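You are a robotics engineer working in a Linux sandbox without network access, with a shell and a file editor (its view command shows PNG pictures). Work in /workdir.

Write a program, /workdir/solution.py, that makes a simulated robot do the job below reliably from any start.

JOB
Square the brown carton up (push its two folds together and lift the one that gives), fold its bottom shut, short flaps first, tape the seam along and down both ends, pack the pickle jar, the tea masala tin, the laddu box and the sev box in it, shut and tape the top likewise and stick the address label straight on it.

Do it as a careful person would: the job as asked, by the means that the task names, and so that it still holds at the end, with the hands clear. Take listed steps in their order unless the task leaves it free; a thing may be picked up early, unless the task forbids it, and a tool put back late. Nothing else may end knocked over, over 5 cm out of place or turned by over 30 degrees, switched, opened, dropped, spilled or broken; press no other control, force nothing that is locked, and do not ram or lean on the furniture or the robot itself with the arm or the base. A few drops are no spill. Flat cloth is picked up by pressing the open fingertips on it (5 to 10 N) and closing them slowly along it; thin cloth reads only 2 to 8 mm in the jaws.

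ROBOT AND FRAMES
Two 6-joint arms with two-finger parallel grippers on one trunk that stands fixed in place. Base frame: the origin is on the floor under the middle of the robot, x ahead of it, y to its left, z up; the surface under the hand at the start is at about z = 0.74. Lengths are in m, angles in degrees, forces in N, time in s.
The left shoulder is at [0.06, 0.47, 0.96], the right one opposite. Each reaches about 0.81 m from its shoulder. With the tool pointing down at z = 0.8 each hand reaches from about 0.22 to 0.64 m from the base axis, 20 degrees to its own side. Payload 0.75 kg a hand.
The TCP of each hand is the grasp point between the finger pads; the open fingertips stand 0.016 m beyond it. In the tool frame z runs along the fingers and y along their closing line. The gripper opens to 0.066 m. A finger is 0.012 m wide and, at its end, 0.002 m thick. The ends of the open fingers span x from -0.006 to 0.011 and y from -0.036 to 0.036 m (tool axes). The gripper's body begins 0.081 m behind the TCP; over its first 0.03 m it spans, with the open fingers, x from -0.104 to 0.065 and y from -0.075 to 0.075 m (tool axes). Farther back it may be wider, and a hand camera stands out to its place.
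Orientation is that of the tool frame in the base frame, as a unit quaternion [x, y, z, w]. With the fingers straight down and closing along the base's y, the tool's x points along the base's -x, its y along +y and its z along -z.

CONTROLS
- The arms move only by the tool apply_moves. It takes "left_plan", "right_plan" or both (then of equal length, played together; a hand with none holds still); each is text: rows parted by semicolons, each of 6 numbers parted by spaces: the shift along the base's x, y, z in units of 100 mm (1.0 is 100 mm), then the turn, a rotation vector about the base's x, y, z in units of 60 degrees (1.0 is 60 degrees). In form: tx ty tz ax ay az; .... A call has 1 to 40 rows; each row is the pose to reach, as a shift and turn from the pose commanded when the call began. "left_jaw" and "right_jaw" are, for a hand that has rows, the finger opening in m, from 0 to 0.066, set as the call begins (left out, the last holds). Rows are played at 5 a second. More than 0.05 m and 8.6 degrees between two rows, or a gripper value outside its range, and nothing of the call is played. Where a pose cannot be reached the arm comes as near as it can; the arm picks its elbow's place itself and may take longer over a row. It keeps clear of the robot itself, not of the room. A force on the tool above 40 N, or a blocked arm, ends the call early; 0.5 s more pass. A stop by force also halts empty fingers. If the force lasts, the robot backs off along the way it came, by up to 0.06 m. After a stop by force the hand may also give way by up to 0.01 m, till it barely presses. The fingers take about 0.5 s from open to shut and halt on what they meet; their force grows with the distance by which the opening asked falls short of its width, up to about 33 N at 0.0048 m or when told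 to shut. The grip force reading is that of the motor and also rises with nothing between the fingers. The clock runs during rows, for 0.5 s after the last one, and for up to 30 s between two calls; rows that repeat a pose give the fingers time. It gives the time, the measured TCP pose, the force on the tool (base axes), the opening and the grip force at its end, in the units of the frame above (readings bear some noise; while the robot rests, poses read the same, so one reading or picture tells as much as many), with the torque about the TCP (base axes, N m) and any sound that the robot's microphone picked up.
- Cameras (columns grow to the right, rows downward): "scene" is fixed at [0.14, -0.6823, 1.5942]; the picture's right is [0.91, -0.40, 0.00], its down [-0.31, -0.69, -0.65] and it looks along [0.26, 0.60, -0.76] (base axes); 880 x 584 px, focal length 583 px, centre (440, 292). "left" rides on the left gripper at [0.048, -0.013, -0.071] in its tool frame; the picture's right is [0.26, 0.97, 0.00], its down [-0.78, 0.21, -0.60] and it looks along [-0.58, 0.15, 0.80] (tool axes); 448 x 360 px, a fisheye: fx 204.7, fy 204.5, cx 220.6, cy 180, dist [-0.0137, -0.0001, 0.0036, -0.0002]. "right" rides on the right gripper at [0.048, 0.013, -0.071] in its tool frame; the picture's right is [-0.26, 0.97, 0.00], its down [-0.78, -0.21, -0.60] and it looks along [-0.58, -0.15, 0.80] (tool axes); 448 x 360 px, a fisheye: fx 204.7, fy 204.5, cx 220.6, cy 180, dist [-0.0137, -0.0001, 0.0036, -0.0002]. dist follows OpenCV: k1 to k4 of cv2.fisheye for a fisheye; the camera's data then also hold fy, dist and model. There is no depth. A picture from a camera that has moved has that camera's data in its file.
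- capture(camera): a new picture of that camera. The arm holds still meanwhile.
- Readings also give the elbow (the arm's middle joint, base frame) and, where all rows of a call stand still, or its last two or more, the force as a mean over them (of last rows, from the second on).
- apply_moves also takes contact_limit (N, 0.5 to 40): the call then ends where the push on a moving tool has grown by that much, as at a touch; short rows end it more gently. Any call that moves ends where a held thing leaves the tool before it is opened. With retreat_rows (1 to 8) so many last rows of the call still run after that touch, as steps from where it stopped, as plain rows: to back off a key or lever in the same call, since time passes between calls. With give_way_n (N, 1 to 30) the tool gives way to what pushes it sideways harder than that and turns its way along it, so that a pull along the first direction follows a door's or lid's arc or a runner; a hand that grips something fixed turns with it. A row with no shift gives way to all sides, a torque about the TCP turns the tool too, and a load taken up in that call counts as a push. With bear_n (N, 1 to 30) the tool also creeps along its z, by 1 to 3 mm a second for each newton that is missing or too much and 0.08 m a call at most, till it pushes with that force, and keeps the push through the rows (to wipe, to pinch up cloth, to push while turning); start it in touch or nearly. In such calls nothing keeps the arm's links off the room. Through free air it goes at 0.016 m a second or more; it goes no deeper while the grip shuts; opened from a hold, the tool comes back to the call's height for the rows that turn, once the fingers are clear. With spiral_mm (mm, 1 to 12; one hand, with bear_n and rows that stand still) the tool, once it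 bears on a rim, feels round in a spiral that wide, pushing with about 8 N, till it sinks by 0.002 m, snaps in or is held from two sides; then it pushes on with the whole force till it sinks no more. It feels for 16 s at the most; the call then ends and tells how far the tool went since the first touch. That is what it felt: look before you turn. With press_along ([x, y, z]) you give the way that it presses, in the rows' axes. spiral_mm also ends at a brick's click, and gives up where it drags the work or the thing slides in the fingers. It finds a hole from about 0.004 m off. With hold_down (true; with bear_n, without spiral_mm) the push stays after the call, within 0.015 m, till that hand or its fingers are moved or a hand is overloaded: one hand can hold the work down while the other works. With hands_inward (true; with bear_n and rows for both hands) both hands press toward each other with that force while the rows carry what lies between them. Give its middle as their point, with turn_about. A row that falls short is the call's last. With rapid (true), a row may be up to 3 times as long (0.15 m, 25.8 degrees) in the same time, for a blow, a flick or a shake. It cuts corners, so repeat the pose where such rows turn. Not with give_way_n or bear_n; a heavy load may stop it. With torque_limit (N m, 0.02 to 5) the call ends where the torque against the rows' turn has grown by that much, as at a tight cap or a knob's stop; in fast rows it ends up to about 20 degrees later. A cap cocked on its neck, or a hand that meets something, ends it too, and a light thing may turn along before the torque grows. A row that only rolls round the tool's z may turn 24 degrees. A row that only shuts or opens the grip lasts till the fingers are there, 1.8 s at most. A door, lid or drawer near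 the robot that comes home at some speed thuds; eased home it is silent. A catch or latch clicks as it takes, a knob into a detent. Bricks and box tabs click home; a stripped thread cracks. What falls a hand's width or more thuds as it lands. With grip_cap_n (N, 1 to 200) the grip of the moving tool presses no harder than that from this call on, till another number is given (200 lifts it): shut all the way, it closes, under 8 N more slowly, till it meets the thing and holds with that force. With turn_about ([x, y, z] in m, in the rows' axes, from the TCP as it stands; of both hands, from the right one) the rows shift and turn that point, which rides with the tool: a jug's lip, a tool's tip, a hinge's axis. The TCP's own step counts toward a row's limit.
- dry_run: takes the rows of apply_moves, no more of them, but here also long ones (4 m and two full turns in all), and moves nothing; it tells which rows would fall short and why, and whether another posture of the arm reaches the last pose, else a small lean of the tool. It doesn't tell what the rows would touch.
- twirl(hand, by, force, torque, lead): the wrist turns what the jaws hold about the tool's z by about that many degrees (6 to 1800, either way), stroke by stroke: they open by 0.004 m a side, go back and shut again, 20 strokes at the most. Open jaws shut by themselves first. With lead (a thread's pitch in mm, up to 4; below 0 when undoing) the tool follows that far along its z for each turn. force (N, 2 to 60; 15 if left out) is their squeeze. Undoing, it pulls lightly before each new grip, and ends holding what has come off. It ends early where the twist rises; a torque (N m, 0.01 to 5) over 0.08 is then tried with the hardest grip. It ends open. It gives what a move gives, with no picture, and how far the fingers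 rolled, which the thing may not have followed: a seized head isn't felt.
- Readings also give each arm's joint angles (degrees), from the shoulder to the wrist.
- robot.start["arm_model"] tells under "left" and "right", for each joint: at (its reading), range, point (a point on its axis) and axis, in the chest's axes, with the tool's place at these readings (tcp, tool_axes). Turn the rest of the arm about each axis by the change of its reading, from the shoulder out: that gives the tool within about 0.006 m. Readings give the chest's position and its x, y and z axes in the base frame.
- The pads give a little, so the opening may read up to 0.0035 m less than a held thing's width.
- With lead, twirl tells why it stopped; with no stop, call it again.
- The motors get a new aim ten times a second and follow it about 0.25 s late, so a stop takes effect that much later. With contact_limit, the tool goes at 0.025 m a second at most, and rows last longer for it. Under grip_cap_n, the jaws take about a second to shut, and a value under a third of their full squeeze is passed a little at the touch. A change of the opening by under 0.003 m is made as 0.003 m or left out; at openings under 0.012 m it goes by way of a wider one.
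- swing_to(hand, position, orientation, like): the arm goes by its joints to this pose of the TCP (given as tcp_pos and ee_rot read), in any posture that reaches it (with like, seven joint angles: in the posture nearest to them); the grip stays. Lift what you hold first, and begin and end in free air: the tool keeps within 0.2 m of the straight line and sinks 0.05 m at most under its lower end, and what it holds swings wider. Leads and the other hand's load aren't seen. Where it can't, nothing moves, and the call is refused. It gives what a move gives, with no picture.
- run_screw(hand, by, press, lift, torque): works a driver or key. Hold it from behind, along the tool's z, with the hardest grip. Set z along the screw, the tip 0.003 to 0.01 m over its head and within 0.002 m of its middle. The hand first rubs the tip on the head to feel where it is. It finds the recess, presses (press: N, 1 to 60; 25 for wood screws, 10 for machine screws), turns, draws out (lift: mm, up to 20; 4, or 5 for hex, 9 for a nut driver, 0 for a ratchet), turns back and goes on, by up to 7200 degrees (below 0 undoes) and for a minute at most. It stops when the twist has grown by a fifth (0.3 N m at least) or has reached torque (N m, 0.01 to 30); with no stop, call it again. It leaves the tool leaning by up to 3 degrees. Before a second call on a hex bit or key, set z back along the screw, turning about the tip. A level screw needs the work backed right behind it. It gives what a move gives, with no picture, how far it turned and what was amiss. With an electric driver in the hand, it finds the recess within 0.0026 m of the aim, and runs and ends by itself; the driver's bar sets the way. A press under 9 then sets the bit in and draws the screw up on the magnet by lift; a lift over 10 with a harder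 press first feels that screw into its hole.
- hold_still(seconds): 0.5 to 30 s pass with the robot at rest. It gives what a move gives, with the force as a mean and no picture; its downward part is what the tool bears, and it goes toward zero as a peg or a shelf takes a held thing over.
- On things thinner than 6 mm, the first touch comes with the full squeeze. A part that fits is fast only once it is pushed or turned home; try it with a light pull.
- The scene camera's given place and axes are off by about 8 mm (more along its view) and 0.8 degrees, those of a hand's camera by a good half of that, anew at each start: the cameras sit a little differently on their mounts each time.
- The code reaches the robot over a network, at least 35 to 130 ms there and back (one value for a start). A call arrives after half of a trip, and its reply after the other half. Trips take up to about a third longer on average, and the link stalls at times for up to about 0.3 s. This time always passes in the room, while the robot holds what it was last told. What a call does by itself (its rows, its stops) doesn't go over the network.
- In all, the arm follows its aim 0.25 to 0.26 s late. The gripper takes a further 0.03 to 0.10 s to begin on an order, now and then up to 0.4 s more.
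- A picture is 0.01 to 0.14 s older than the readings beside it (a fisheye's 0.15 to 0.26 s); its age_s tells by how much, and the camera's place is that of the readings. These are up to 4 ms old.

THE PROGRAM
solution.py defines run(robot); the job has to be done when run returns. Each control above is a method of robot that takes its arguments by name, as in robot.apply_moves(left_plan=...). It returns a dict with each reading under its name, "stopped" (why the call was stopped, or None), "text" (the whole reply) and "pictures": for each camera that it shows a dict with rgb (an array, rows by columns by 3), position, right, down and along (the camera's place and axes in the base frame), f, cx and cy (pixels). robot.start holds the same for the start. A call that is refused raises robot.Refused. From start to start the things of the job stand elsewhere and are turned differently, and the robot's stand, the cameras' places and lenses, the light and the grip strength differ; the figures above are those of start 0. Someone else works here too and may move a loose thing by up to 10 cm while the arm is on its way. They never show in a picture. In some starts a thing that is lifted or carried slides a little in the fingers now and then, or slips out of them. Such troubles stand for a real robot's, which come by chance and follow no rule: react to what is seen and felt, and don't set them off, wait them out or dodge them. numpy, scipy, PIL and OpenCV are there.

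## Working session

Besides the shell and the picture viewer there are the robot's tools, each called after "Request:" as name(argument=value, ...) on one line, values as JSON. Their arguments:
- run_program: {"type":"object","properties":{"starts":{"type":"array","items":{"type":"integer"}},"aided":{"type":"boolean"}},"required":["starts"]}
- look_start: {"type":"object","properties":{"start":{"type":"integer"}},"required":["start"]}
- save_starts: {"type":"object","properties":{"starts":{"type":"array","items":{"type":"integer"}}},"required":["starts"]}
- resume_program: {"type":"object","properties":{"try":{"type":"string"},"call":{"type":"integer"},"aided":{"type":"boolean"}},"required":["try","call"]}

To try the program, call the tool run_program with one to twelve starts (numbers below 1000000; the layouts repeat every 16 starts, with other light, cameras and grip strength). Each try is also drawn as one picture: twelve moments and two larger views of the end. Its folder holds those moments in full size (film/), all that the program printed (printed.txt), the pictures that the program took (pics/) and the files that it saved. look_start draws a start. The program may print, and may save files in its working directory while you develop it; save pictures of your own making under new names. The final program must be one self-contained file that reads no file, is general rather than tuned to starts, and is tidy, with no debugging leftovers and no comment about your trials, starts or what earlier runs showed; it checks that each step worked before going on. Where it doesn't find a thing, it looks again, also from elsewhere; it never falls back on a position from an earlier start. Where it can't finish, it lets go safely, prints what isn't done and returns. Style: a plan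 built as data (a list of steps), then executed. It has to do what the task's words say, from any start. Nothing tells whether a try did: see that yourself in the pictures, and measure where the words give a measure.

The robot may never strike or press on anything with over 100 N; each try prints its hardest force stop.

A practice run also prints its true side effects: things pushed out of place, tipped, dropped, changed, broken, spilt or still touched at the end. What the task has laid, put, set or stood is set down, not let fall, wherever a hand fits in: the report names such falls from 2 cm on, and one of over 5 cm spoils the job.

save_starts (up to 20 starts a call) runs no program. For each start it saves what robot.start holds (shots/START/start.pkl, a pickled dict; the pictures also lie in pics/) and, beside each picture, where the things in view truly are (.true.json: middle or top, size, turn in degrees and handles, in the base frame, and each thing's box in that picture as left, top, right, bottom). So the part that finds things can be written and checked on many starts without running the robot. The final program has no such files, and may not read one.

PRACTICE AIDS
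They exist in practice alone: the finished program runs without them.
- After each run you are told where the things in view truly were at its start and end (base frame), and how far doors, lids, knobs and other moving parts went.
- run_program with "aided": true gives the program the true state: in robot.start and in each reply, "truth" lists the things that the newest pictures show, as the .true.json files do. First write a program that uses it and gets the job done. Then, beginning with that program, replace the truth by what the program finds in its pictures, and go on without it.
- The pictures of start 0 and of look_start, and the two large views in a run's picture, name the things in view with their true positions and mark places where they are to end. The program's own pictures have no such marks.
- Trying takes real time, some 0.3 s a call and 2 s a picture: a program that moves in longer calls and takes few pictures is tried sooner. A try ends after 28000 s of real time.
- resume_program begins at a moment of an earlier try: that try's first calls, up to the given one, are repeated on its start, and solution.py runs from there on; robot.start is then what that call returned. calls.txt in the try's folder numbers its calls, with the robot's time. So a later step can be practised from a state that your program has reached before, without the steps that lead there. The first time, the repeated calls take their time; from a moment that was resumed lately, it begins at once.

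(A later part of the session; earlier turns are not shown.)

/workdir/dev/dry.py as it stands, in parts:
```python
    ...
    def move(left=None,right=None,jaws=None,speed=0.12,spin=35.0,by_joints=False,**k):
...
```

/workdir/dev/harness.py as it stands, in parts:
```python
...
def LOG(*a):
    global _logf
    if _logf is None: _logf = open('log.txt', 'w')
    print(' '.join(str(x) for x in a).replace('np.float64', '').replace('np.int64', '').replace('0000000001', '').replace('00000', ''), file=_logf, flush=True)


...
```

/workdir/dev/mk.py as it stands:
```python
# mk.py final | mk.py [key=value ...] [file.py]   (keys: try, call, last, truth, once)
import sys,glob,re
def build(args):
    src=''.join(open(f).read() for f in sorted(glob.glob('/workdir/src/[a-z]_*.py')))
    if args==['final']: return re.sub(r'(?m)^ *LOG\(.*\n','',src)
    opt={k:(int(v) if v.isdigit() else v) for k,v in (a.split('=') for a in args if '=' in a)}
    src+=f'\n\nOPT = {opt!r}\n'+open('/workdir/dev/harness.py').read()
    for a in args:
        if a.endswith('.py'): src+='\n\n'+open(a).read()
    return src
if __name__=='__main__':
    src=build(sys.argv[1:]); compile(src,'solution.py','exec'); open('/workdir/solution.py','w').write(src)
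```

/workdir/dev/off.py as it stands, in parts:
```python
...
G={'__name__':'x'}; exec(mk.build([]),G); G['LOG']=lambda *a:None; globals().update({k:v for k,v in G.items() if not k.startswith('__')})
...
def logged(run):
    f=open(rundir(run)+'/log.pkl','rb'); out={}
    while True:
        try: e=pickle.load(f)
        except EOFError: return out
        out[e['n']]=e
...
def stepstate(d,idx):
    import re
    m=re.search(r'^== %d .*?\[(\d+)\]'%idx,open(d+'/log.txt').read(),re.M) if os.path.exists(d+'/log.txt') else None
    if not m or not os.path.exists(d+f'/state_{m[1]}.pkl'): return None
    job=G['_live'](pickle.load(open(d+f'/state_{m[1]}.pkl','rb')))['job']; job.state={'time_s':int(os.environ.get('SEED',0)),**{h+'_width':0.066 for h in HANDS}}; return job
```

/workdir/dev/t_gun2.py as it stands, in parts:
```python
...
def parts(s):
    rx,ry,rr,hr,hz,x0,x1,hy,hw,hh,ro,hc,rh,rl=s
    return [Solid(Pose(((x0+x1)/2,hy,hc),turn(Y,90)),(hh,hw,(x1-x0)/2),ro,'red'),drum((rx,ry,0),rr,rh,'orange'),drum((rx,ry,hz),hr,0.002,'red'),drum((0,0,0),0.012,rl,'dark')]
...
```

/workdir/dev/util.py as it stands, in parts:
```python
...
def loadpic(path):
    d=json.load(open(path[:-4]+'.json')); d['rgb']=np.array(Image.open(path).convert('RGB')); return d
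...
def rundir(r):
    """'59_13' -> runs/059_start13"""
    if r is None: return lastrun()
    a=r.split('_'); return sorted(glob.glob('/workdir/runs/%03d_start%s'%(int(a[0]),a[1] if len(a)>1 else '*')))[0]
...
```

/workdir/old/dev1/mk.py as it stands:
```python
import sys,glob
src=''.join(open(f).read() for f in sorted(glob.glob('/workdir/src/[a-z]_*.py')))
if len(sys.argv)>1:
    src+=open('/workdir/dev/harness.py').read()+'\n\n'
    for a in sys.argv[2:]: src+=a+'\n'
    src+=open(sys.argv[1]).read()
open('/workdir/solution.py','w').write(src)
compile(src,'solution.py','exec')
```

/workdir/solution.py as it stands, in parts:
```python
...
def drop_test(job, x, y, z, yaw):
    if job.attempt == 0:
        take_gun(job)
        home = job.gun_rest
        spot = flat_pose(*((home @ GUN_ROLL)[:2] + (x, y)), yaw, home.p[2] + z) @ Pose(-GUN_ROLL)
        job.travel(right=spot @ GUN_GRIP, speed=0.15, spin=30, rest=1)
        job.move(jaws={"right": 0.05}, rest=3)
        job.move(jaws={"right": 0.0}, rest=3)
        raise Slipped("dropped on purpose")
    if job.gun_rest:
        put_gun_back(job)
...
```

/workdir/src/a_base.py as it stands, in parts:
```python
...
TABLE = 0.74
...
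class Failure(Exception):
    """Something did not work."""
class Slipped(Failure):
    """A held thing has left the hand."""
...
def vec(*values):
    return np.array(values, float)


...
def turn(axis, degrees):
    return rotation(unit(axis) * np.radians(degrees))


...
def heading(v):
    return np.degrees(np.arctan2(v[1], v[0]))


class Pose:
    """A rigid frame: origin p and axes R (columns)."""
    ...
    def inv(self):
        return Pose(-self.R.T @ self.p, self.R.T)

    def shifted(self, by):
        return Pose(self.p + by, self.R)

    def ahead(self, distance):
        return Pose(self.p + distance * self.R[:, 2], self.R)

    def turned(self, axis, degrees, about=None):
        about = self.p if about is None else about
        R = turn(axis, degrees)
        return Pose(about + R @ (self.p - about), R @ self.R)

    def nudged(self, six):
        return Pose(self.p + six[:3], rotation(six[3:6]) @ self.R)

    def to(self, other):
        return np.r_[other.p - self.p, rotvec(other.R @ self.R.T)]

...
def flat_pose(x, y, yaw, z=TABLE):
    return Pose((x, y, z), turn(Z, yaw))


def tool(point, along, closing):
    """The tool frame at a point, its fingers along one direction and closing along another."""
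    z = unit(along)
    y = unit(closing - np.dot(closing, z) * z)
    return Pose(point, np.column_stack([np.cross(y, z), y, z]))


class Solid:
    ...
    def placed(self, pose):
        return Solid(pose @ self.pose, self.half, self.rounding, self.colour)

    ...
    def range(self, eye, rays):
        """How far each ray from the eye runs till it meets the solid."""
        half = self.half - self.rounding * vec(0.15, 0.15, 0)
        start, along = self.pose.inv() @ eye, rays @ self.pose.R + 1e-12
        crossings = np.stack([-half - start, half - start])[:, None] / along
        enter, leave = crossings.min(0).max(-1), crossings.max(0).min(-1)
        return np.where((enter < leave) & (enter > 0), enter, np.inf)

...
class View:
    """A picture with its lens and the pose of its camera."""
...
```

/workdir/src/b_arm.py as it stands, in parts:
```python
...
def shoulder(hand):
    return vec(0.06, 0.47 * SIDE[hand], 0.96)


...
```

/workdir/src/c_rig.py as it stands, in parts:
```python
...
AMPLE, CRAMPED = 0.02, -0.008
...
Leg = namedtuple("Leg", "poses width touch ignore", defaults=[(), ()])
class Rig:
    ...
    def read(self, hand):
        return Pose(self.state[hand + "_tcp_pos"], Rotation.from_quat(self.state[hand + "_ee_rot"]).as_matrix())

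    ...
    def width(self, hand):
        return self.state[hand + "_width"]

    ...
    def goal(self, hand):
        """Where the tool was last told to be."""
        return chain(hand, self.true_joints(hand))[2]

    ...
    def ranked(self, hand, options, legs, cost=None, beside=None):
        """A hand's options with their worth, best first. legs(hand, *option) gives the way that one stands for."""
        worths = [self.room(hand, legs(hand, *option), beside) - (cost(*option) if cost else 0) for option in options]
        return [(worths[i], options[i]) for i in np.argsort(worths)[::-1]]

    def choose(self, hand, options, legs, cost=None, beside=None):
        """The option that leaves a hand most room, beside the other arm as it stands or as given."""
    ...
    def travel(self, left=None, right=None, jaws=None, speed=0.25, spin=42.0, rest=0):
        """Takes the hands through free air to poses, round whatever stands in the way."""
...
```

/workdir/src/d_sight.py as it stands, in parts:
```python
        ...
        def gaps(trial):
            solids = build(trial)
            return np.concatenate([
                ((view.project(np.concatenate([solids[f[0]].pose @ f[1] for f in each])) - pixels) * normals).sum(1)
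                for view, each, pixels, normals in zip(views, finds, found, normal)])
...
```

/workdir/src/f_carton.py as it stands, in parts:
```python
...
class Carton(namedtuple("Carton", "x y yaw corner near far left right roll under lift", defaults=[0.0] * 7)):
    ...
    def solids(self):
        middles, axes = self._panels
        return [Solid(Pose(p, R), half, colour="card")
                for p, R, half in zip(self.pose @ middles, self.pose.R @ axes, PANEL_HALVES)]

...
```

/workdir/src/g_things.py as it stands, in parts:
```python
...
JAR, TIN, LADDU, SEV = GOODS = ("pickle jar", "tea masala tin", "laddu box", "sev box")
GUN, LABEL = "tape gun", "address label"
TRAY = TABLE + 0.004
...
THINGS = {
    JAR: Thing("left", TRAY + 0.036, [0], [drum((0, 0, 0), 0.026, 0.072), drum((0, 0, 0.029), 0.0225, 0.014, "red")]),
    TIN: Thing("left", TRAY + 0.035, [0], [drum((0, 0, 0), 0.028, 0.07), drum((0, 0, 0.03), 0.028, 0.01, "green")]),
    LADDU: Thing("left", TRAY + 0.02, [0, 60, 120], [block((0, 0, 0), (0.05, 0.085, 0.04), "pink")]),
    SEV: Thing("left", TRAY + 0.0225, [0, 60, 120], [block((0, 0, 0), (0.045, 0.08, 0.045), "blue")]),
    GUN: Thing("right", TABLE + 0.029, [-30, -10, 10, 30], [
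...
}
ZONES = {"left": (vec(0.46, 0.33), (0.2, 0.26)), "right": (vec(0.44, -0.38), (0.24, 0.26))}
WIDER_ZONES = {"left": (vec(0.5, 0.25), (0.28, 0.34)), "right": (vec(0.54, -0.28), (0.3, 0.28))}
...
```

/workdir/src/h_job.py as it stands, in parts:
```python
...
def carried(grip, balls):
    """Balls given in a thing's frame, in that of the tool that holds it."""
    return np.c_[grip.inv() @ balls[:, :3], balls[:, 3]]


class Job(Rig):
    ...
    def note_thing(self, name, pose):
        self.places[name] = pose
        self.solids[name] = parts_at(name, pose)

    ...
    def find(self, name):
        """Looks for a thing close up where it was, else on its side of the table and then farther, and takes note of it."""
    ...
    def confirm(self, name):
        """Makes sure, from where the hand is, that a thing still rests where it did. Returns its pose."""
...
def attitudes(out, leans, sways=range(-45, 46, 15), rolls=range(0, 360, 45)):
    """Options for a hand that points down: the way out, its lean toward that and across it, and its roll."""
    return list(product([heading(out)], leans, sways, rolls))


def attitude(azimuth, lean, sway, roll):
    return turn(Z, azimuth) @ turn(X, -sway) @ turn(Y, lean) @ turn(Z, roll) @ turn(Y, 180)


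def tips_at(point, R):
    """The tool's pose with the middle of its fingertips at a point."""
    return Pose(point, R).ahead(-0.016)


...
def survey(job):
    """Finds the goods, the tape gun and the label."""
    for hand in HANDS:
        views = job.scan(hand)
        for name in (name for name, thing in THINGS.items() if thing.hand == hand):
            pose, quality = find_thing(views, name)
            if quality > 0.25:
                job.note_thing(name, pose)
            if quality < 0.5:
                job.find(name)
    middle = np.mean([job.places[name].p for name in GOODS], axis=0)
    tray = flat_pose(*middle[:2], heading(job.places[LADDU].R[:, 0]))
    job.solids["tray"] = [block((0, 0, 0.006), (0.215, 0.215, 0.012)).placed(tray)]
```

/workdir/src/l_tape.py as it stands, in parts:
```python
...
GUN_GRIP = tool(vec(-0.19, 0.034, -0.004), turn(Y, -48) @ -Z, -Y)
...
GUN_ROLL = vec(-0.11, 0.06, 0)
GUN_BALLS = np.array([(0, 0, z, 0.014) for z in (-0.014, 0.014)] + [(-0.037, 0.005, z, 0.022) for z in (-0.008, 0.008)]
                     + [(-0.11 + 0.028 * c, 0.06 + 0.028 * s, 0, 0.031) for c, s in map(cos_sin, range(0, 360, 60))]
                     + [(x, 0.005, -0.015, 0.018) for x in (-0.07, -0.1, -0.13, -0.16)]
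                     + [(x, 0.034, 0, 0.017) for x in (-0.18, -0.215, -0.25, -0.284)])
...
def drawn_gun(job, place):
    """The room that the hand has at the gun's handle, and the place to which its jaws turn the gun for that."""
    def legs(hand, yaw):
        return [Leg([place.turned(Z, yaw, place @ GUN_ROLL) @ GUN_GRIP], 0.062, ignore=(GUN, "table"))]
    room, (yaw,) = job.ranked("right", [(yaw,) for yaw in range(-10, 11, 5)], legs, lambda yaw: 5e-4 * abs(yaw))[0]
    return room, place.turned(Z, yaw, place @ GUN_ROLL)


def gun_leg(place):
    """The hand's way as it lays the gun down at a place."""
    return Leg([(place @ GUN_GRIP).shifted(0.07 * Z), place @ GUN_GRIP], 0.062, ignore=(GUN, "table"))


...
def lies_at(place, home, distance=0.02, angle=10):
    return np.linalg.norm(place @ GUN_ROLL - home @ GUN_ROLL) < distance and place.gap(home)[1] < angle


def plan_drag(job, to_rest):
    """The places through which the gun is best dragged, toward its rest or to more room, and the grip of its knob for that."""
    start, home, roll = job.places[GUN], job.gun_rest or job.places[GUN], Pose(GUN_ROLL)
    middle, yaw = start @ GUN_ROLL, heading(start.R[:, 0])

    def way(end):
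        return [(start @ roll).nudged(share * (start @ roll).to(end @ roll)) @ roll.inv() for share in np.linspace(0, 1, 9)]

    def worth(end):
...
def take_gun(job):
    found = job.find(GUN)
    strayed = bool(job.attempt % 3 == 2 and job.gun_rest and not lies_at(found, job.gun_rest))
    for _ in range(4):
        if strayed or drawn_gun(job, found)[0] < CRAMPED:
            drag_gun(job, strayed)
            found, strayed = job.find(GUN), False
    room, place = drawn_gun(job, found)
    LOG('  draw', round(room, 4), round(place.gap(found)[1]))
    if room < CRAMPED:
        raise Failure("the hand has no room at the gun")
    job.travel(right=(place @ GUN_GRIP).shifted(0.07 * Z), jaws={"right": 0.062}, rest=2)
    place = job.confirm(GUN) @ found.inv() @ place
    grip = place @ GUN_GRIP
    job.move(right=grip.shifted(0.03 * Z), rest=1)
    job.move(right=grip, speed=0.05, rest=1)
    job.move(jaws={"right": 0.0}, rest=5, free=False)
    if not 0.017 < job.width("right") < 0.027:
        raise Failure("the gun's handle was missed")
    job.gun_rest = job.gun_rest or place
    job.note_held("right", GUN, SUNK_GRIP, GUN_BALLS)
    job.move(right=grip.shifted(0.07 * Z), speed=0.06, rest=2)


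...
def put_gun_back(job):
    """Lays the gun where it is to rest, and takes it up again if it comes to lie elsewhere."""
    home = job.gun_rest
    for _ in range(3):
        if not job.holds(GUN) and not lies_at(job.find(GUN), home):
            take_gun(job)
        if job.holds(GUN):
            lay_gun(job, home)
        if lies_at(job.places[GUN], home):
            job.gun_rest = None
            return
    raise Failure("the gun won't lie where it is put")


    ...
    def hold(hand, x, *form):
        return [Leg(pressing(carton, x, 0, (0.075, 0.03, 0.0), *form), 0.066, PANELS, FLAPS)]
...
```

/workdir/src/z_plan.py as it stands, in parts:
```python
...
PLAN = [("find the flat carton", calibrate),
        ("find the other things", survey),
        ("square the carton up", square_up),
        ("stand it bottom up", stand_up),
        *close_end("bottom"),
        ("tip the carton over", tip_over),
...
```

View /tmp/a.png

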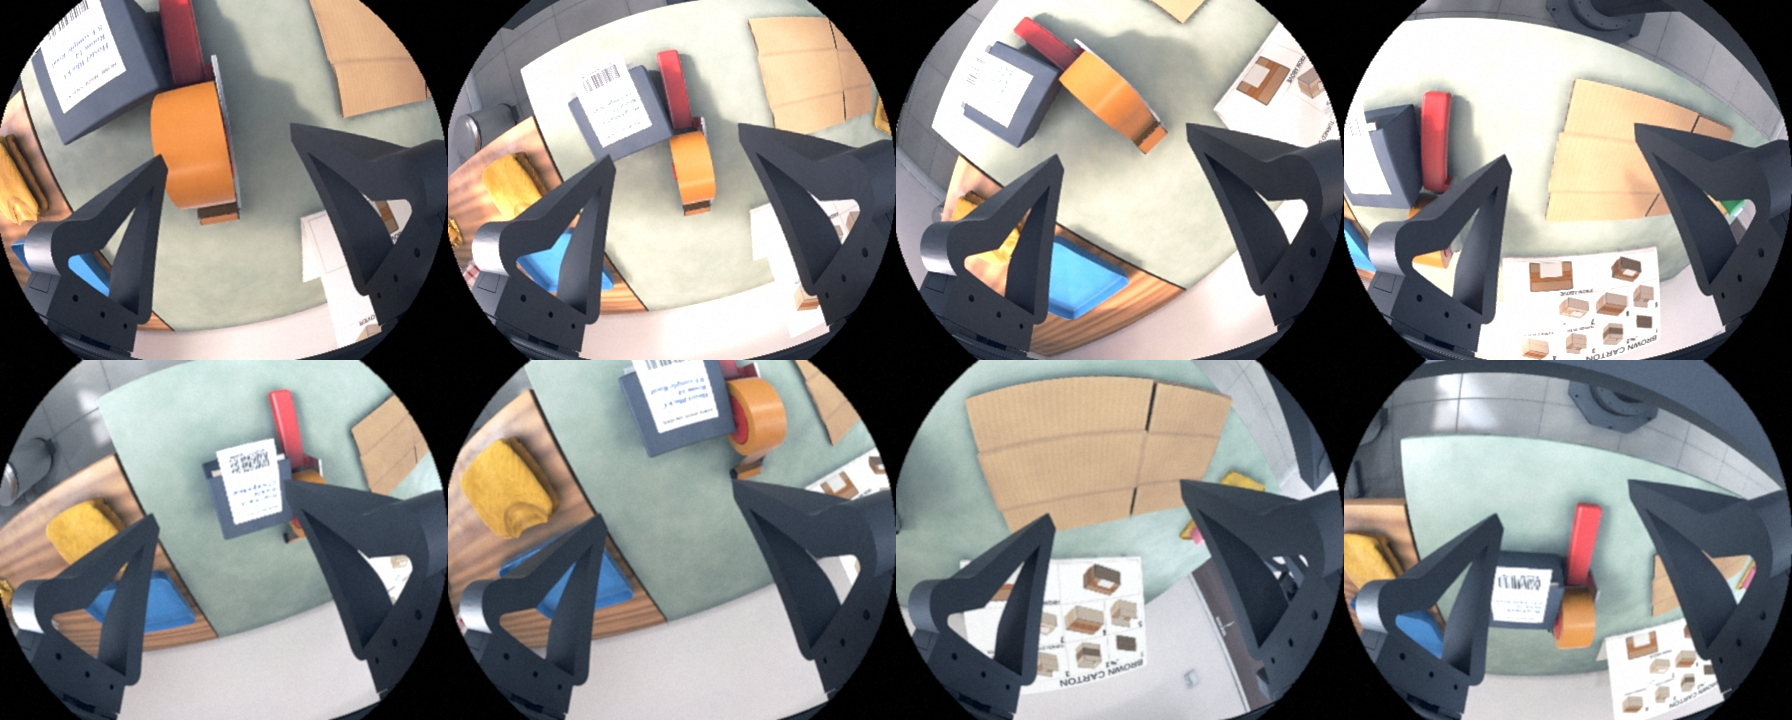

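```bash
cd /workdir; sed -n 39,46p runs/099_start5/log.txt | cut -c1-170; sed -n '39,46p;65,76p;149,160p' runs/099_start11/log.txt | cut -c1-170; cd dev; cat > /tmp/t.py <<'E'
from off import *
for run,ns in (('99_5',range(45,52)),('99_11',list(range(45,52))+list(range(68,75))+list(range(136,142)))):
    L=logged(run)
    for n in ns:
        e=L.get(n)
        if e: 
            r=e.get('reply',e.get('r',e)); print(run,n,{k:r[k] for k in r if k in('right_width','right_tcp_pos','right_ft_force','stopped')} or list(e))
E
PYTHONPATH=/workdir/dev:$PYTHONPATH python3 /tmp/t.py | cut -c1-200; for r in 083_start14 084_start45 088_start75; do echo $r; cat ../runs/$r/printed.txt | tail -2 | cut -c1-200; grep "!!" ../runs/$r/log.txt | cut -c1-130; done
```

```text
  find [44] tape gun [ 587. -349.] -4.9 q0.79 0.1s err [ 5. -1.] 1.1
   mv 45 ('r', [-1, -2, 0, 0, 0, 0], [0, 1, 1])
   mv 46 ('r', [-2, 1, 1, 0, 0, 0], [-1, -1, 10])
   mv 47 ('r', [-1, 1, 1, 0, 0, 0], [2, 0, 14])
  [49] stopped: stopped in row 8 (right hand): the held thing left the tool; the commanded pose is now the measured one
   mv 50 ('r', [-1, 2, 0, 0, 0, 0], [0, 0, 0])
   mv 51 ('r', [3, -1, 7, 0, -1, 0], [-1, -1, -1])
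!! [51] attempt 0 Slipped('twisted on purpose') [('twist_test', 3015)]
  find [44] tape gun [ 613. -436.] 5.4 q0.80 0.1s err [ -8. -11.] -0.6
   mv 45 ('r', [-3, -2, 0, 0, 0, 0], [1, 0, 2])
   mv 46 ('r', [-2, 2, 1, 0, 1, 0], [-3, -2, 7])
   mv 47 ('r', [-1, 2, 1, 0, 0, 0], [-3, -1, 10])
  [49] stopped: stopped in row 3 (right hand): the held thing left the tool; the commanded pose is now the measured one
   mv 50 ('r', [0, 1, 0, 0, 0, 0], [2, 0, 2])
   mv 51 ('r', [5, -1, 15, 0, -1, 0], [-5, -1, -2])
!! [51] attempt 0 Slipped('twisted on purpose') [('twist_test', 3015)]
  drag [ 0.652 -0.422  0.771] 11 [ 0.502 -0.392  0.771] 0 0.0054 0.0163 15
   mv 66 ('r', [-3, 1, -7, 1, 1, 0], [7, -1, -1])
  find [67] tape gun [ 773. -461.] 10.7 q0.62 0.1s err [ -7. -11.] -0.3
   mv 68 ('r', [1, -1, 7, 0, -1, 0], [-7, 0, 0])
   mv 69 ('r', [0, 0, 2, 0, 0, -1], [-6, -1, 2])
   mv 70 ('r', [0, 1, 2, 0, -1, -1], [-9, 0, 2])
  [71] stopped: stopped in row 3 (right hand): the held thing left the tool; the commanded pose is now the measured one
   mv 72 ('r', [0, 0, 0, 0, 0, 0], [-3, 0, -1])
   mv 73 ('r', [2, -1, 2, 0, 0, 0], [7, 0, 0])
  choose vantage right 0.0198 (0, 0, -150, 0) 
   mv 74 ('r', [3, 0, 6, -1, 0, 0], [0, 0, -3])
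  find [75] tape gun [ 784. -454.] 11.0 q0.77 0.3s err [ -6. -11.] 0.0
  drag [ 0.556 -0.456  0.771] 1 [ 0.556 -0.396  0.771] -15 0.004 0.0195 0
   mv 134 ('r', [0, 0, -2, 0, 0, 0], [-6, -1, 0])
  find [135] tape gun [ 668. -513.] 1.6 q0.78 0.1s err [ -8. -12.] -0.4
   mv 136 ('r', [-2, 0, -1, 0, 0, 0], [2, -1, 1])
   mv 137 ('r', [0, 0, 1, 0, 0, 0], [0, 0, 6])
   mv 138 ('r', [0, 1, 1, 0, 0, 0], [-4, 1, 5])
   mv 139 ('r', [1, -1, 1, -1, 0, 0], [-5, -2, 1])
   mv 140 ('r', [1, 1, 1, -1, 0, 0], [-5, -1, 1])
   mv 141 ('r', [2, 1, 1, 0, 0, -1], [-1, -1, -3])
  choose vantage right 0.0198 (0, 0, -150, 0) 
   mv 142 ('r', [2, -3, 1, 0, 0, 0], [6, 1, 1])
  find [143] tape gun [ 648. -487.] -15.0 q0.69 0.3s err [ -8. -12.] -0.0
99_5 45 {'stopped': None, 'right_tcp_pos': [0.482, -0.2796, 0.8317], 'right_ft_force': [0.5, 0.9, 1.3], 'right_width': 0.052}
99_5 46 {'stopped': None, 'right_tcp_pos': [0.4815, -0.2766, 0.8104], 'right_ft_force': [-0.7, -0.6, 9.8], 'right_width': 0.0522}
99_5 47 {'stopped': None, 'right_tcp_pos': [0.4819, -0.2764, 0.8104], 'right_ft_force': [2.1, 0.1, 13.7], 'right_width': 0.0271}
99_5 48 {'stopped': None, 'right_tcp_pos': [0.6244, -0.3111, 0.8102], 'right_ft_force': [-10.1, -3.6, 4.6], 'right_width': 0.0276}
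99_5 49 {'stopped': 'stopped in row 8 (right hand): the held thing left the tool; the commanded pose is now the measured one', 'right_tcp_pos': [0.6249, -0.3132, 0.8104], 'right_ft_force': [-2.7, 0.4,
99_5 50 {'stopped': None, 'right_tcp_pos': [0.6242, -0.3109, 0.8107], 'right_ft_force': [0.1, 0.0, 0.1], 'right_width': 0.0522}
99_5 51 {'stopped': None, 'right_tcp_pos': [0.6282, -0.3146, 0.8674], 'right_ft_force': [-1.0, -0.6, -1.3], 'right_width': 0.0522}
99_11 45 {'stopped': None, 'right_tcp_pos': [0.5066, -0.3792, 0.8316], 'right_ft_force': [0.8, 0.1, 1.7], 'right_width': 0.0522}
99_11 46 {'stopped': None, 'right_tcp_pos': [0.5082, -0.3755, 0.8106], 'right_ft_force': [-3.4, -1.7, 6.6], 'right_width': 0.0514}
99_11 47 {'stopped': None, 'right_tcp_pos': [0.5091, -0.3748, 0.8105], 'right_ft_force': [-2.7, -0.9, 9.5], 'right_width': 0.0273}
99_11 48 {'stopped': None, 'right_tcp_pos': [0.6519, -0.4044, 0.8111], 'right_ft_force': [-5.4, -0.2, 7.3], 'right_width': 0.0252}
99_11 49 {'stopped': 'stopped in row 3 (right hand): the held thing left the tool; the commanded pose is now the measured one', 'right_tcp_pos': [0.6523, -0.4052, 0.8114], 'right_ft_force': [-5.6, -0.
99_11 50 {'stopped': None, 'right_tcp_pos': [0.6525, -0.4041, 0.8118], 'right_ft_force': [2.5, -0.2, 1.6], 'right_width': 0.0518}
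99_11 51 {'stopped': None, 'right_tcp_pos': [0.6574, -0.4069, 0.8766], 'right_ft_force': [-5.2, -0.7, -1.6], 'right_width': 0.0518}
99_11 68 {'stopped': None, 'right_tcp_pos': [0.6594, -0.4211, 0.8429], 'right_ft_force': [-6.7, -0.3, 0.4], 'right_width': 0.0518}
99_11 69 {'stopped': None, 'right_tcp_pos': [0.6631, -0.4184, 0.817], 'right_ft_force': [-6.5, -0.9, 2.0], 'right_width': 0.0518}
99_11 70 {'stopped': None, 'right_tcp_pos': [0.6636, -0.4165, 0.817], 'right_ft_force': [-8.7, -0.5, 2.3], 'right_width': 0.0273}
99_11 71 {'stopped': 'stopped in row 3 (right hand): the held thing left the tool; the commanded pose is now the measured one', 'right_tcp_pos': [0.6371, -0.415, 0.817], 'right_ft_force': [-0.8, 0.5, 
99_11 72 {'stopped': None, 'right_tcp_pos': [0.6373, -0.4147, 0.8174], 'right_ft_force': [-3.3, -0.5, -1.3], 'right_width': 0.0525}
99_11 73 {'stopped': None, 'right_tcp_pos': [0.6266, -0.4211, 0.8668], 'right_ft_force': [6.6, 0.4, -0.2], 'right_width': 0.0525}
99_11 74 {'stopped': None, 'right_tcp_pos': [0.6002, -0.4399, 0.9106], 'right_ft_force': [-0.1, -0.2, -2.9], 'right_width': 0.0661}
99_11 136 {'stopped': None, 'right_tcp_pos': [0.5686, -0.4473, 0.8311], 'right_ft_force': [1.9, -0.7, 0.7], 'right_width': 0.0522}
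99_11 137 {'stopped': None, 'right_tcp_pos': [0.5702, -0.4483, 0.8107], 'right_ft_force': [-0.1, -0.4, 6.3], 'right_width': 0.0518}
99_11 138 {'stopped': None, 'right_tcp_pos': [0.5705, -0.447, 0.8108], 'right_ft_force': [-3.7, 1.1, 4.8], 'right_width': 0.0273}
99_11 139 {'stopped': None, 'right_tcp_pos': [0.57, -0.3874, 0.8111], 'right_ft_force': [-5.4, -1.6, 0.8], 'right_width': 0.0273}
99_11 140 {'stopped': None, 'right_tcp_pos': [0.5701, -0.3854, 0.8111], 'right_ft_force': [-5.3, -1.0, 0.9], 'right_width': 0.0522}
99_11 141 {'stopped': None, 'right_tcp_pos': [0.5707, -0.3841, 0.8609], 'right_ft_force': [-0.6, -0.6, -3.2], 'right_width': 0.0522}
083_start14
!! [390] attempt 0 Failure("the long flaps don't stay folded") [('fold_long_flaps', 1950)]
!! [471] attempt 0 Slipped('a move was stopped in row 5 (right hand): the held thing left the tool') [('return_gun', 2080), ('put_
!! [493] attempt 1 Slipped('a move was stopped in row 3 (right hand): the held thing left the tool') [('return_gun', 2080), ('put_
084_start45
Stopped, as the hand has no room at the gun. Not done: tape the bottom; tip the carton over; stand it on its bottom; spread the short flaps; spread the long flaps; pack the pickle jar; pack the tea ma
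!! [167] attempt 0 Slipped('a move was stopped in row 6 (right hand): the held thing left the tool') [('tape_seam', 2152), ('take_
!! [185] attempt 1 Slipped('a move was stopped in row 5 (right hand): the held thing left the tool') [('tape_seam', 2153), ('trave
!! [197] attempt 2 Failure('the hand has no room at the gun') [('tape_seam', 2152), ('take_gun', 2092)]
!! [207] attempt 3 Failure('the hand has no room at the gun') [('tape_seam', 2152), ('take_gun', 2092)]
!! [224] attempt 4 Failure('the hand has no room at the gun') [('tape_seam', 2152), ('take_gun', 2092)]
088_start75
!! [150] attempt 0 Slipped('a move was stopped in row 5 (right hand): the held thing left the tool') [('tape_seam', 2223), ('trave
!! [401] attempt 0 Slipped('a move was stopped in row 29 (right hand): the held thing left the tool') [('tape_seam', 2254), ('put_
```

```bash
cd /workdir; cat > /tmp/e.py <<'E'
import sys; sys.path.insert(0,'/workdir/dev'); from ed import sub
sub('g_things.py','''GUN, LABEL = "tape gun", "address label"''','''GUN, STANDING_GUN, LABEL = "tape gun", "tape gun on its edge", "address label"''')
sub('g_things.py','''ZONES = {"left": (vec(0.46''','''STRAYS = {STANDING_GUN: THINGS[GUN]._replace(level=TABLE + 0.013, parts=[
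    part.placed(Pose(R=turn(Y, -7) @ turn(X, 90))) for part in THINGS[GUN].parts[:4]])}
THINGS.update(STRAYS)
ZONES = {"left": (vec(0.46''')
sub('h_job.py','''if thing.hand == hand):''','''if thing.hand == hand and name not in STRAYS):''')
s=open('/workdir/src/l_tape.py').read()
a=s.index('def plan_drag(job, to_rest):'); b=s.index('    room, place = drawn_gun(job, found)\n    LOG')
s=s[:a]+'''def lay_gun_over(job):
    """Tips the gun back onto its side, where a fall has left it standing on its edge."""
    place = job.find(STANDING_GUN)

    def legs(hand, *form):
        points = [place @ vec(-0.116, y, z) for y, z in ((-0.055, 0.13), (-0.055, 0.076), (0.04, 0.076), (0.04, 0.14))]
        return [Leg([tips_at(point, attitude(*form)) for point in points], 0.0, [STANDING_GUN], [GUN])]
    way = legs("right", *job.choose("right", attitudes(shoulder("right") - place.p, (0, 20, 40), [0]), legs))[0].poses
    job.travel(right=way[0], jaws={"right": 0.0}, rest=1)
    job.move(right=way[1:], speed=0.05)
    job.note_thing(GUN, place @ Pose((0, 0.04, 0.016)))


def find_gun(job):
    with suppress(Failure):
        return job.find(GUN)
    try:
        lay_gun_over(job)
    finally:
        job.solids.pop(STANDING_GUN, None)
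    return job.find(GUN)


def plan_drag(job, to_rest):
    """The places through which the gun is best dragged, toward its rest or to more room, and the grip for that.

    Its handle gives the better hold. The knob on its roll is always free, and is best pushed by a finger's face."""
    start, home, roll = job.places[GUN], job.gun_rest or job.places[GUN], Pose(GUN_ROLL)
    middle, yaw = start @ GUN_ROLL, heading(start.R[:, 0])

    def way(end):
        return [(start @ roll).nudged(share * (start @ roll).to(end @ roll)) @ roll.inv() for share in np.linspace(0, 1, 9)]

    def worth(end):
        gap = job.gaps(np.array([carried(place.inv(), GUN_BALLS) for place in way(end)]), ignore=(GUN, "table"))
        if gap.min() < min(gap[0], 0) - 0.006:
            return -np.inf
        room = np.clip(min(gap[-1], job.room("right", [gun_leg(end)])), -0.03, 0.012)
        costs = [np.dot((end @ roll).gap(place @ roll), rates) for place, rates in ((start, (0.03, 5e-5)), (home, (0.06, 2e-4)))]
        return room - costs[0] - costs[1] * (1 + 10 * to_rest)

    def legs(hand, places, grip):
        grips = [place @ grip for place in places]
        return [Leg([grips[0].ahead(-0.05), *grips, grips[-1].ahead(-0.05)], 0.052, ignore=(GUN, "table", "leaflet"))]

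    def cost(places, grip):
        across = abs((places[-1] @ GUN_ROLL - middle) @ (start @ grip).R[:, 0])
        return 0.02 * (1 + grip.R[2, 2]) + (0.01 + 0.1 * across if grip.p[2] > 0.01 else 0)
    knob = middle * (1, 1, 0) + (TABLE + 0.049) * Z
    grips = [start.inv() @ tips_at(knob + 5e-5 * lean * Z, attitude(azimuth, lean, 0, spin))
             for azimuth, lean, spin in product(range(0, 360, 30), (0, 15, 30, 45), (0, 180)) if lean or spin]
    grips += [tool(vec(-0.215, 0.034, -0.002), turn(Y, tilt) @ -Z, Y * flip) for tilt in range(-30, 31, 15) for flip in (1, -1)]
    grips = [grip for room, (_, grip) in job.ranked("right", [([start], grip) for grip in grips], legs, cost) if room > -0.035]
    ends = [flat_pose(middle[0] + x, middle[1] + y, turned, start.p[2]) @ roll.inv() for x, y, turned in product(
        np.arange(-0.18, 0.13, 0.03), np.arange(-0.12, 0.13, 0.03), (yaw, yaw - 40, yaw + 40, -30, -15, 0, 15, 30))]
    ends = [end for end in ends + [home] if not lies_at(end, start, 0.01, 5)]
    for end in sorted(ends, key=worth, reverse=True)[:150] if grips else ():
        room, option = job.ranked("right", [(way(end), grip) for grip in grips[:40]], legs, cost)[0]
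        if room + cost(*option) > CRAMPED and worth(end) > -np.inf:
            LOG('  drag', middle.round(3), round(yaw), (end @ GUN_ROLL).round(3), round(heading(end.R[:, 0])), round(worth(end), 4), round(room, 4), option[1].p.round(3), option[1].R[:, 2].round(2))
            return option
    raise Failure("the hand has no room to drag the gun")


def drag_gun(job, to_rest):
    places, grip = plan_drag(job, to_rest)
    job.travel(right=(places[0] @ grip).ahead(-0.05), jaws={"right": 0.052}, rest=2)
    with suppress(Failure):
        shift = (job.confirm(GUN) @ grip.p - places[0] @ grip.p) * (1, 1, 0)
        places = [place.shifted(shift) for place in places]
    grips = [place @ grip for place in places]
    job.move(right=grips[0].ahead(-0.025), rest=1)
    job.move(right=grips[0], speed=0.03, rest=2, free=False)
    job.move(jaws={"right": 0.0}, rest=5, free=False)
    if job.width("right") > 0.015:
        with suppress(Slipped):
            job.move(right=grips[1:], speed=0.05, spin=25, rest=1, free=False)
        job.note_thing(GUN, min(places, key=lambda place: np.dot(job.goal("right").gap(place @ grip), (1, 0.002))))
    job.move(jaws={"right": 0.052}, rest=3)
    job.move(right=job.goal("right").ahead(-0.05), speed=0.08)


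def take_gun(job):
    found = find_gun(job)
    strayed = bool(job.attempt % 3 == 2 and job.gun_rest and not lies_at(found, job.gun_rest))
    for _ in range(5):
        if strayed or drawn_gun(job, found)[0] < CRAMPED:
            drag_gun(job, strayed)
            found, strayed = job.find(GUN), False
'''+s[b:]
open('/workdir/src/l_tape.py','w').write(s)
sub('l_tape.py','not lies_at(job.find(GUN), home):','not lies_at(find_gun(job), home):')
E
python3 /tmp/e.py; grep -n "def true_thing" -A14 dev/harness.py | head -24; cd dev; cat > /tmp/t.py <<'E'
from off import *
import time,glob
G['LOG']=lambda *a:print(*a) if 'drag' in a[0] else None
def trial(run,idx,x,y,yaw,rest=None):
    job=stepstate(rundir(run),idx)
    job.gun_rest=job.places[GUN] if job.gun_rest is None else job.gun_rest
    job.note_thing(GUN,flat_pose(x,y,yaw,job.places[GUN].p[2])@Pose(-vec(-0.143,0.05,0)))
    print(run,x,y,yaw,'rest',(job.gun_rest@GUN_ROLL).round(3))
    for k in range(5):
        r=drawn_gun(job,job.places[GUN])[0]
        if r>=CRAMPED: print('  ok',k,round(r,4)); return
        try: places,grip=plan_drag(job,False)
        except Failure as f: print('  FAIL',f); return
        job.note_thing(GUN,places[-1])
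    print('  no end')
trial('93_213',25,0.453,-0.353,9)
trial('94_210',8,0.8,-0.22,160)
trial('94_210',8,0.6,-0.25,180)
for s in (5,2):
    fs=sorted(glob.glob(f'/workdir/runs/099_start{s}/pics/*_right.png'))[-15:-11]
    for f in fs:
        t=time.time(); p,q=G['_find']([View(loadpic(f))],STANDING_GUN); print(s,f[-14:],(p@vec(-0.148,0,0.033)).round(3),round(heading(p.R[:,0])),round(q,2),round(time.time()-t,1))
E
PYTHONPATH=/workdir/dev:$PYTHONPATH python3 /tmp/t.py
```

```text
155:def true_thing(T, name):
156-    t = {t['name']: t for t in T}.get('red tape gun' if name == GUN else name)
157-    if t is None: return None
158-    P = flat_pose(*t['centre'][:2], t['yaw'] + (90 if name == LABEL else 0), THINGS[name].level)
159-    return P @ Pose((0.141, -0.05, 0)) if name == GUN else P
160-
161-
162-_find = find_thing
163-
164-
165-def find_thing(views, name, near=None, reach=0.12, astray=False):
166-    if FAKE: return (near or true_thing(FAKE['world'], name)), 1.0
167-    t0 = time.time(); P, q = _find(views, name, near, reach, astray)
168-    t = true_thing([t for v in views for t in v.truth], name)
169-    keep('find' + name[:3], views[-1].n, views=[f'{v.n:04d}_{v.camera}' for v in views], name=name, near=near, reach=reach, truth=t, found=P)
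93_213 0.453 -0.353 9 rest [ 0.681 -0.37   0.768]
  drag [ 0.484 -0.338  0.768] 9 [ 0.681 -0.37   0.768] -23 0.0044 -0.0017 [-0.115  0.054  0.037] [ 0.31  0.39 -0.87]
  ok 1 0.018
94_210 0.8 -0.22 160 rest [ 0.663 -0.399  0.772]
  FAIL the hand has no room to drag the gun
94_210 0.6 -0.25 180 rest [ 0.663 -0.399  0.772]
  drag [ 0.567 -0.26   0.772] 180 [ 0.663 -0.399  0.772] 30 -0.0006 -0.0134 [-0.112  0.064  0.033] [ 0.13 -0.22 -0.97]
  ok 1 0.0161
5 /278_right.png [ 0.486 -0.37   0.783] -6 0.69 0.6
5 /280_right.png [ 0.49  -0.366  0.779] -6 0.76 0.6
5 /282_right.png [ 0.488 -0.369  0.779] -5 0.74 0.6
5 /285_right.png [ 0.483 -0.371  0.788] -6 0.34 0.6
2 /246_right.png [ 0.413 -0.661  0.785] 30 0.13 0.6
2 /248_right.png [ 0.44  -0.647  0.788] 24 0.33 0.6
2 /257_right.png [ 0.709 -0.315  0.786] 10 0.0 0.5
2 /259_right.png [ 0.479 -0.25   0.787] 7 0.5 0.6
```

```bash
cd /workdir; sed -i 's/product(range(0, 360, 30), (0, 15, 30, 45), (0, 180)) if lean or spin/product(range(0, 360, 30), (0, 14, 28, 42, 56), (0, 180)) if lean or spin/' src/l_tape.py; cat > /tmp/exp2.py <<'E'
def drop_test(job, x, y, z, yaw):
    if job.attempt > 2:
        return
    if job.attempt == 0:
        take_gun(job)
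        home = job.gun_rest
        spot = flat_pose(*((home @ GUN_ROLL)[:2] + (x, y)), yaw, home.p[2] + z) @ Pose(-GUN_ROLL)
        job.travel(right=spot @ GUN_GRIP, speed=0.15, spin=30, rest=1)
        job.move(jaws={"right": 0.05}, rest=3)
        job.move(jaws={"right": 0.0}, rest=3)
        raise Slipped("dropped on purpose")
    if job.gun_rest:
        put_gun_back(job)
def twist_test(job, dx, dy, dyaw):
    if job.attempt > 2:
        return
    if job.attempt == 0:
        start = drawn_gun(job, job.find(GUN))[1]
        job.gun_rest = start.turned(Z, dyaw, start @ GUN_ROLL).shifted(vec(dx, dy, 0))
        try:
            drag_gun(job, True)
        finally:
            job.gun_rest = start
        job.note_thing(GUN, start)
        raise Slipped("twisted on purpose")
    if job.gun_rest:
        put_gun_back(job)
def either(job):
    return twist_test(job, 0.15, 0.0, 120) if job.places[LABEL].p[1] < -0.5 else drop_test(job, 0.03, -0.04, 0.09, 10)
PLAN[2:] = [("test", either)]
E
python3 dev/mk.py /tmp/exp2.py
```

```text
(no output)
```

Request:
run_program(starts=[5,11], aided=true)

```text
start 5: the program ran to its end; ended at 149 s after 88 calls; force stops 0; side effects: none; picture: runs/100_start5/film.png
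truly, at the start (base frame, m): pickle jar middle [0.531, 0.226, 0.78], turned 168.0 degrees; brown carton inside top [0.364, 0.035, 0.813], turned -87.0 degrees; tea masala tin middle [0.441, 0.259, 0.779], turned 154.0 degrees; laddu box middle [0.567, 0.322, 0.764], turned 163.0 degrees; sev box middle [0.477, 0.356, 0.766], turned 163.0 degrees; address label middle [0.383, -0.459, 0.815], turned -84.0 degrees; brown carton back bottom flap middle [0.33, -0.107, 0.751], turned to 0.0 degrees (shut 90.0, open 0.0); brown carton front bottom flap middle [0.323, 0.033, 0.742], turned to 0.0 degrees (shut 90.0, open 0.0); brown carton left bottom flap middle [0.325, 0.068, 0.748], turned to 0.0 degrees (shut 90.0, open 0.0); brown carton right bottom flap middle [0.336, -0.142, 0.744], turned to -0.0 degrees (shut 90.0, open 0.0); brown carton back wall middle [0.414, -0.102, 0.751], turned to 178.0 degrees (shut 90.0, open 0.0); brown carton left wall middle [0.404, 0.072, 0.748], turned to 2.0 degrees (shut 90.0, open 0.0); yellow tray middle [0.505, 0.294, 0.746], turned 160.0 degrees; brown carton right wall middle [0.416, -0.138, 0.744], turned to 2.0 degrees (shut 90.0, open 0.0); brown carton left top flap middle [0.484, 0.077, 0.748], turned to 0.0 degrees (shut 90.0, open 0.0); brown carton back top flap middle [0.498, -0.098, 0.751], turned to 0.0 degrees (shut 90.0, open 0.0)
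truly, at the end (base frame, m): brown carton middle [0.406, 0.037, 0.742], turned -87.0 degrees; pickle jar middle [0.531, 0.226, 0.78], turned 168.0 degrees; brown carton inside top [0.364, 0.035, 0.813], turned -87.0 degrees; tea masala tin middle [0.441, 0.259, 0.779], turned 154.0 degrees; laddu box middle [0.567, 0.322, 0.764], turned 163.0 degrees; sev box middle [0.477, 0.356, 0.766], turned 163.0 degrees; address label middle [0.383, -0.459, 0.815], turned -84.0 degrees; red tape gun middle [0.447, -0.282, 0.769], turned -6.0 degrees; label feeder middle [0.409, -0.456, 0.777], turned -84.0 degrees; brown carton left bottom flap middle [0.325, 0.068, 0.748], turned to 0.0 degrees (shut 90.0, open 0.0); brown carton left wall middle [0.404, 0.072, 0.748], turned to 2.0 degrees (shut 90.0, open 0.0); brown carton right wall middle [0.416, -0.138, 0.744], turned to 2.0 degrees (shut 90.0, open 0.0); brown carton front bottom flap middle [0.323, 0.033, 0.742], turned to 0.0 degrees (shut 90.0, open 0.0); brown carton right bottom flap middle [0.336, -0.142, 0.744], turned to -0.0 degrees (shut 90.0, open 0.0); brown carton back wall middle [0.414, -0.102, 0.751], turned to 178.0 degrees (shut 90.0, open 0.0); brown carton left top flap middle [0.484, 0.077, 0.748], turned to 0.0 degrees (shut 90.0, open 0.0)
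truly, parts that move: brown carton back bottom flap turns from 90 (shut) to 0 (open) degrees: 0 at the start, 0 to 0 on the way, 0 at the end; brown carton front bottom flap turns from 90 (shut) to 0 (open) degrees: 0 at the start, 0 to 0 on the way, 0 at the end; brown carton left bottom flap turns from 90 (shut) to 0 (open) degrees: 0 at the start, 0 to 0 on the way, 0 at the end; brown carton right bottom flap turns from 90 (shut) to 0 (open) degrees: -0 at the start, -0 to -0 on the way, -0 at the end; brown carton back wall turns from 90 (shut) to 0 (open) degrees: 178 at the start, 178 to 178 on the way, 178 at the end; brown carton left wall turns from 90 (shut) to 0 (open) degrees: 2 at the start, 2 to 2 on the way, 2 at the end; brown carton right wall turns from 90 (shut) to 0 (open) degrees: 2 at the start, 2 to 2 on the way, 2 at the end; brown carton left top flap turns from 90 (shut) to 0 (open) degrees: 0 at the start, 0 to 0 on the way, 0 at the end
Hitch at 85 s: dropped on purpose.

start 11: the program ran to its end; ended at 142 s after 87 calls; force stops 0; side effects: none; picture: runs/100_start11/film.png
truly, at the start (base frame, m): brown carton middle [0.462, -0.07, 0.742], turned -82.0 degrees; pickle jar middle [0.337, 0.314, 0.78], turned 38.0 degrees; brown carton inside top [0.42, -0.076, 0.813], turned -82.0 degrees; tea masala tin middle [0.421, 0.362, 0.779], turned 24.0 degrees; laddu box middle [0.388, 0.225, 0.764], turned 33.0 degrees; sev box middle [0.472, 0.272, 0.766], turned 33.0 degrees; address label middle [0.421, -0.551, 0.815], turned -90.0 degrees; yellow tray middle [0.406, 0.29, 0.746], turned 30.0 degrees; brown carton left bottom flap middle [0.378, -0.046, 0.748], turned to 0.0 degrees (shut 90.0, open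 0.0); brown carton front bottom flap middle [0.379, -0.082, 0.742], turned to 0.0 degrees (shut 90.0, open 0.0); brown carton left wall middle [0.457, -0.035, 0.748], turned to 2.0 degrees (shut 90.0, open 0.0); brown carton back bottom flap middle [0.399, -0.22, 0.751], turned to 0.0 degrees (shut 90.0, open 0.0); brown carton right bottom flap middle [0.408, -0.254, 0.744], turned to -0.0 degrees (shut 90.0, open 0.0); brown carton left top flap middle [0.536, -0.024, 0.748], turned to 0.0 degrees (shut 90.0, open 0.0); brown carton back wall middle [0.482, -0.208, 0.751], turned to 178.0 degrees (shut 90.0, open 0.0); brown carton front top flap middle [0.545, -0.058, 0.742], turned to 0.0 degrees (shut 90.0, open 0.0)
truly, at the end (base frame, m): brown carton middle [0.462, -0.07, 0.742], turned -82.0 degrees; pickle jar middle [0.337, 0.314, 0.78], turned 38.0 degrees; brown carton inside top [0.42, -0.076, 0.813], turned -82.0 degrees; tea masala tin middle [0.421, 0.362, 0.779], turned 24.0 degrees; laddu box middle [0.388, 0.225, 0.764], turned 33.0 degrees; sev box middle [0.472, 0.272, 0.766], turned 33.0 degrees; address label middle [0.421, -0.551, 0.815], turned -90.0 degrees; red tape gun middle [0.474, -0.388, 0.769], turned 1.0 degrees; label feeder middle [0.447, -0.551, 0.777], turned -90.0 degrees; brown carton left wall middle [0.457, -0.035, 0.748], turned to 2.0 degrees (shut 90.0, open 0.0); brown carton left bottom flap middle [0.378, -0.046, 0.748], turned to 0.0 degrees (shut 90.0, open 0.0); brown carton front bottom flap middle [0.379, -0.082, 0.742], turned to 0.0 degrees (shut 90.0, open 0.0); brown carton left top flap middle [0.536, -0.024, 0.748], turned to 0.0 degrees (shut 90.0, open 0.0); brown carton back bottom flap middle [0.399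, -0.22, 0.751], turned to 0.0 degrees (shut 90.0, open 0.0); brown carton front top flap middle [0.545, -0.058, 0.742], turned to 0.0 degrees (shut 90.0, open 0.0); brown carton back wall middle [0.482, -0.208, 0.751], turned to 178.0 degrees (shut 90.0, open 0.0)
truly, parts that move: brown carton left bottom flap turns from 90 (shut) to 0 (open) degrees: 0 at the start, 0 to 0 on the way, 0 at the end; brown carton front bottom flap turns from 90 (shut) to 0 (open) degrees: 0 at the start, 0 to 0 on the way, 0 at the end; brown carton left wall turns from 90 (shut) to 0 (open) degrees: 2 at the start, 2 to 2 on the way, 2 at the end; brown carton back bottom flap turns from 90 (shut) to 0 (open) degrees: 0 at the start, 0 to 0 on the way, 0 at the end; brown carton right bottom flap turns from 90 (shut) to 0 (open) degrees: -0 at the start, -0 to -0 on the way, -0 at the end; brown carton left top flap turns from 90 (shut) to 0 (open) degrees: 0 at the start, 0 to 0 on the way, 0 at the end; brown carton back wall turns from 90 (shut) to 0 (open) degrees: 178 at the start, 178 to 178 on the way, 178 at the end; brown carton front top flap turns from 90 (shut) to 0 (open) degrees: 0 at the start, 0 to 0 on the way, 0 at the end
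Hitch at 82 s: twisted on purpose.
```

```bash
cd /workdir; for s in 5 11; do grep -n "^==\|!!\|drag \|find \[.*gun\|draw \|path \|lay_gun_over\|stopped" runs/100_start$s/log.txt | cut -c1-170 | tail -n +5 | head -42; done
```

```text
37:  find [42] tape gun [ 587. -350.] -5.1 q0.73 0.3s err [ 5. -2.] 0.9
38:  draw 0.0173 0
40:  find [44] tape gun [ 588. -349.] -5.3 q0.73 0.1s err [ 6. -1.] 0.7
48:!! [51] attempt 0 Slipped('dropped on purpose') [('either', 3043), ('drop_test', 3025)]
60:  find [61] tape gun [ 638. -432.] -7.3 q0.66 0.3s err [ 6. -3.] 0.7
63:  find [63] tape gun [ 636. -434.] -8.5 q0.74 0.3s err [ 4. -5.] -0.5
66:  find [65] tape gun [ 635. -433.] -7.9 q0.78 0.3s err [ 4. -4.] 0.1
67:  drag [ 0.535 -0.359  0.768] -8 [ 0.505 -0.299  0.768] -8 0.0078 0.0092 [-0.11   0.06   0.037] [ 0.  0. -1.]
69:  find [67] tape gun [ 636. -433.] -7.5 q0.81 0.1s err [ 4. -4.] 0.5
78:  find [75] tape gun [ 609. -375.] -6.9 q0.72 0.3s err [ 4. -2.] 1.1
79:  draw 0.0158 0
81:  find [77] tape gun [ 611. -374.] -7.2 q0.80 0.1s err [ 6. -1.] 0.8
93:  find [88] tape gun [ 589. -347.] -5.1 q0.74 0.3s err [ 7. -1.] 0.9
94:== END [88] sim 149 real 194
37:  find [42] tape gun [ 614. -438.] 5.1 q0.70 0.3s err [ -8. -13.] -0.9
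38:  drag [ 0.499 -0.388  0.771] 5 [ 0.619 -0.358  0.771] 30 -0.2613 0.0188 [-0.215  0.034 -0.002] [-0.26  0.   -0.97]
40:  find [44] tape gun [ 615. -439.] 4.9 q0.84 0.1s err [ -6. -14.] -1.1
47:!! [50] attempt 0 Slipped('twisted on purpose') [('either', 3043), ('twist_test', 3039)]
59:  find [60] tape gun [ 748. -361.] 29.1 q0.76 0.3s err [ -4. -12.] -0.9
62:  find [62] tape gun [ 747. -360.] 29.6 q0.75 0.3s err [ -5. -10.] -0.4
65:  find [64] tape gun [ 746. -360.] 29.9 q0.67 0.3s err [ -7. -11.] -0.1
66:  drag [ 0.62  -0.363  0.77 ] 30 [ 0.499 -0.388  0.771] 0 0.0068 0.0188 [-0.215  0.034 -0.002] [-0.26  0.   -0.97]
68:  find [66] tape gun [ 748. -362.] 29.3 q0.74 0.1s err [ -4. -12.] -0.7
77:  find [74] tape gun [ 610. -448.] 0.2 q0.73 0.3s err [ -8. -13.] -0.8
78:  draw 0.0141 5
80:  find [76] tape gun [ 611. -447.] 0.1 q0.79 0.1s err [ -7. -11.] -0.9
92:  find [87] tape gun [ 609. -447.] 0.1 q0.77 0.3s err [ -6. -12.] -0.9
93:== END [87] sim 142 real 186
```

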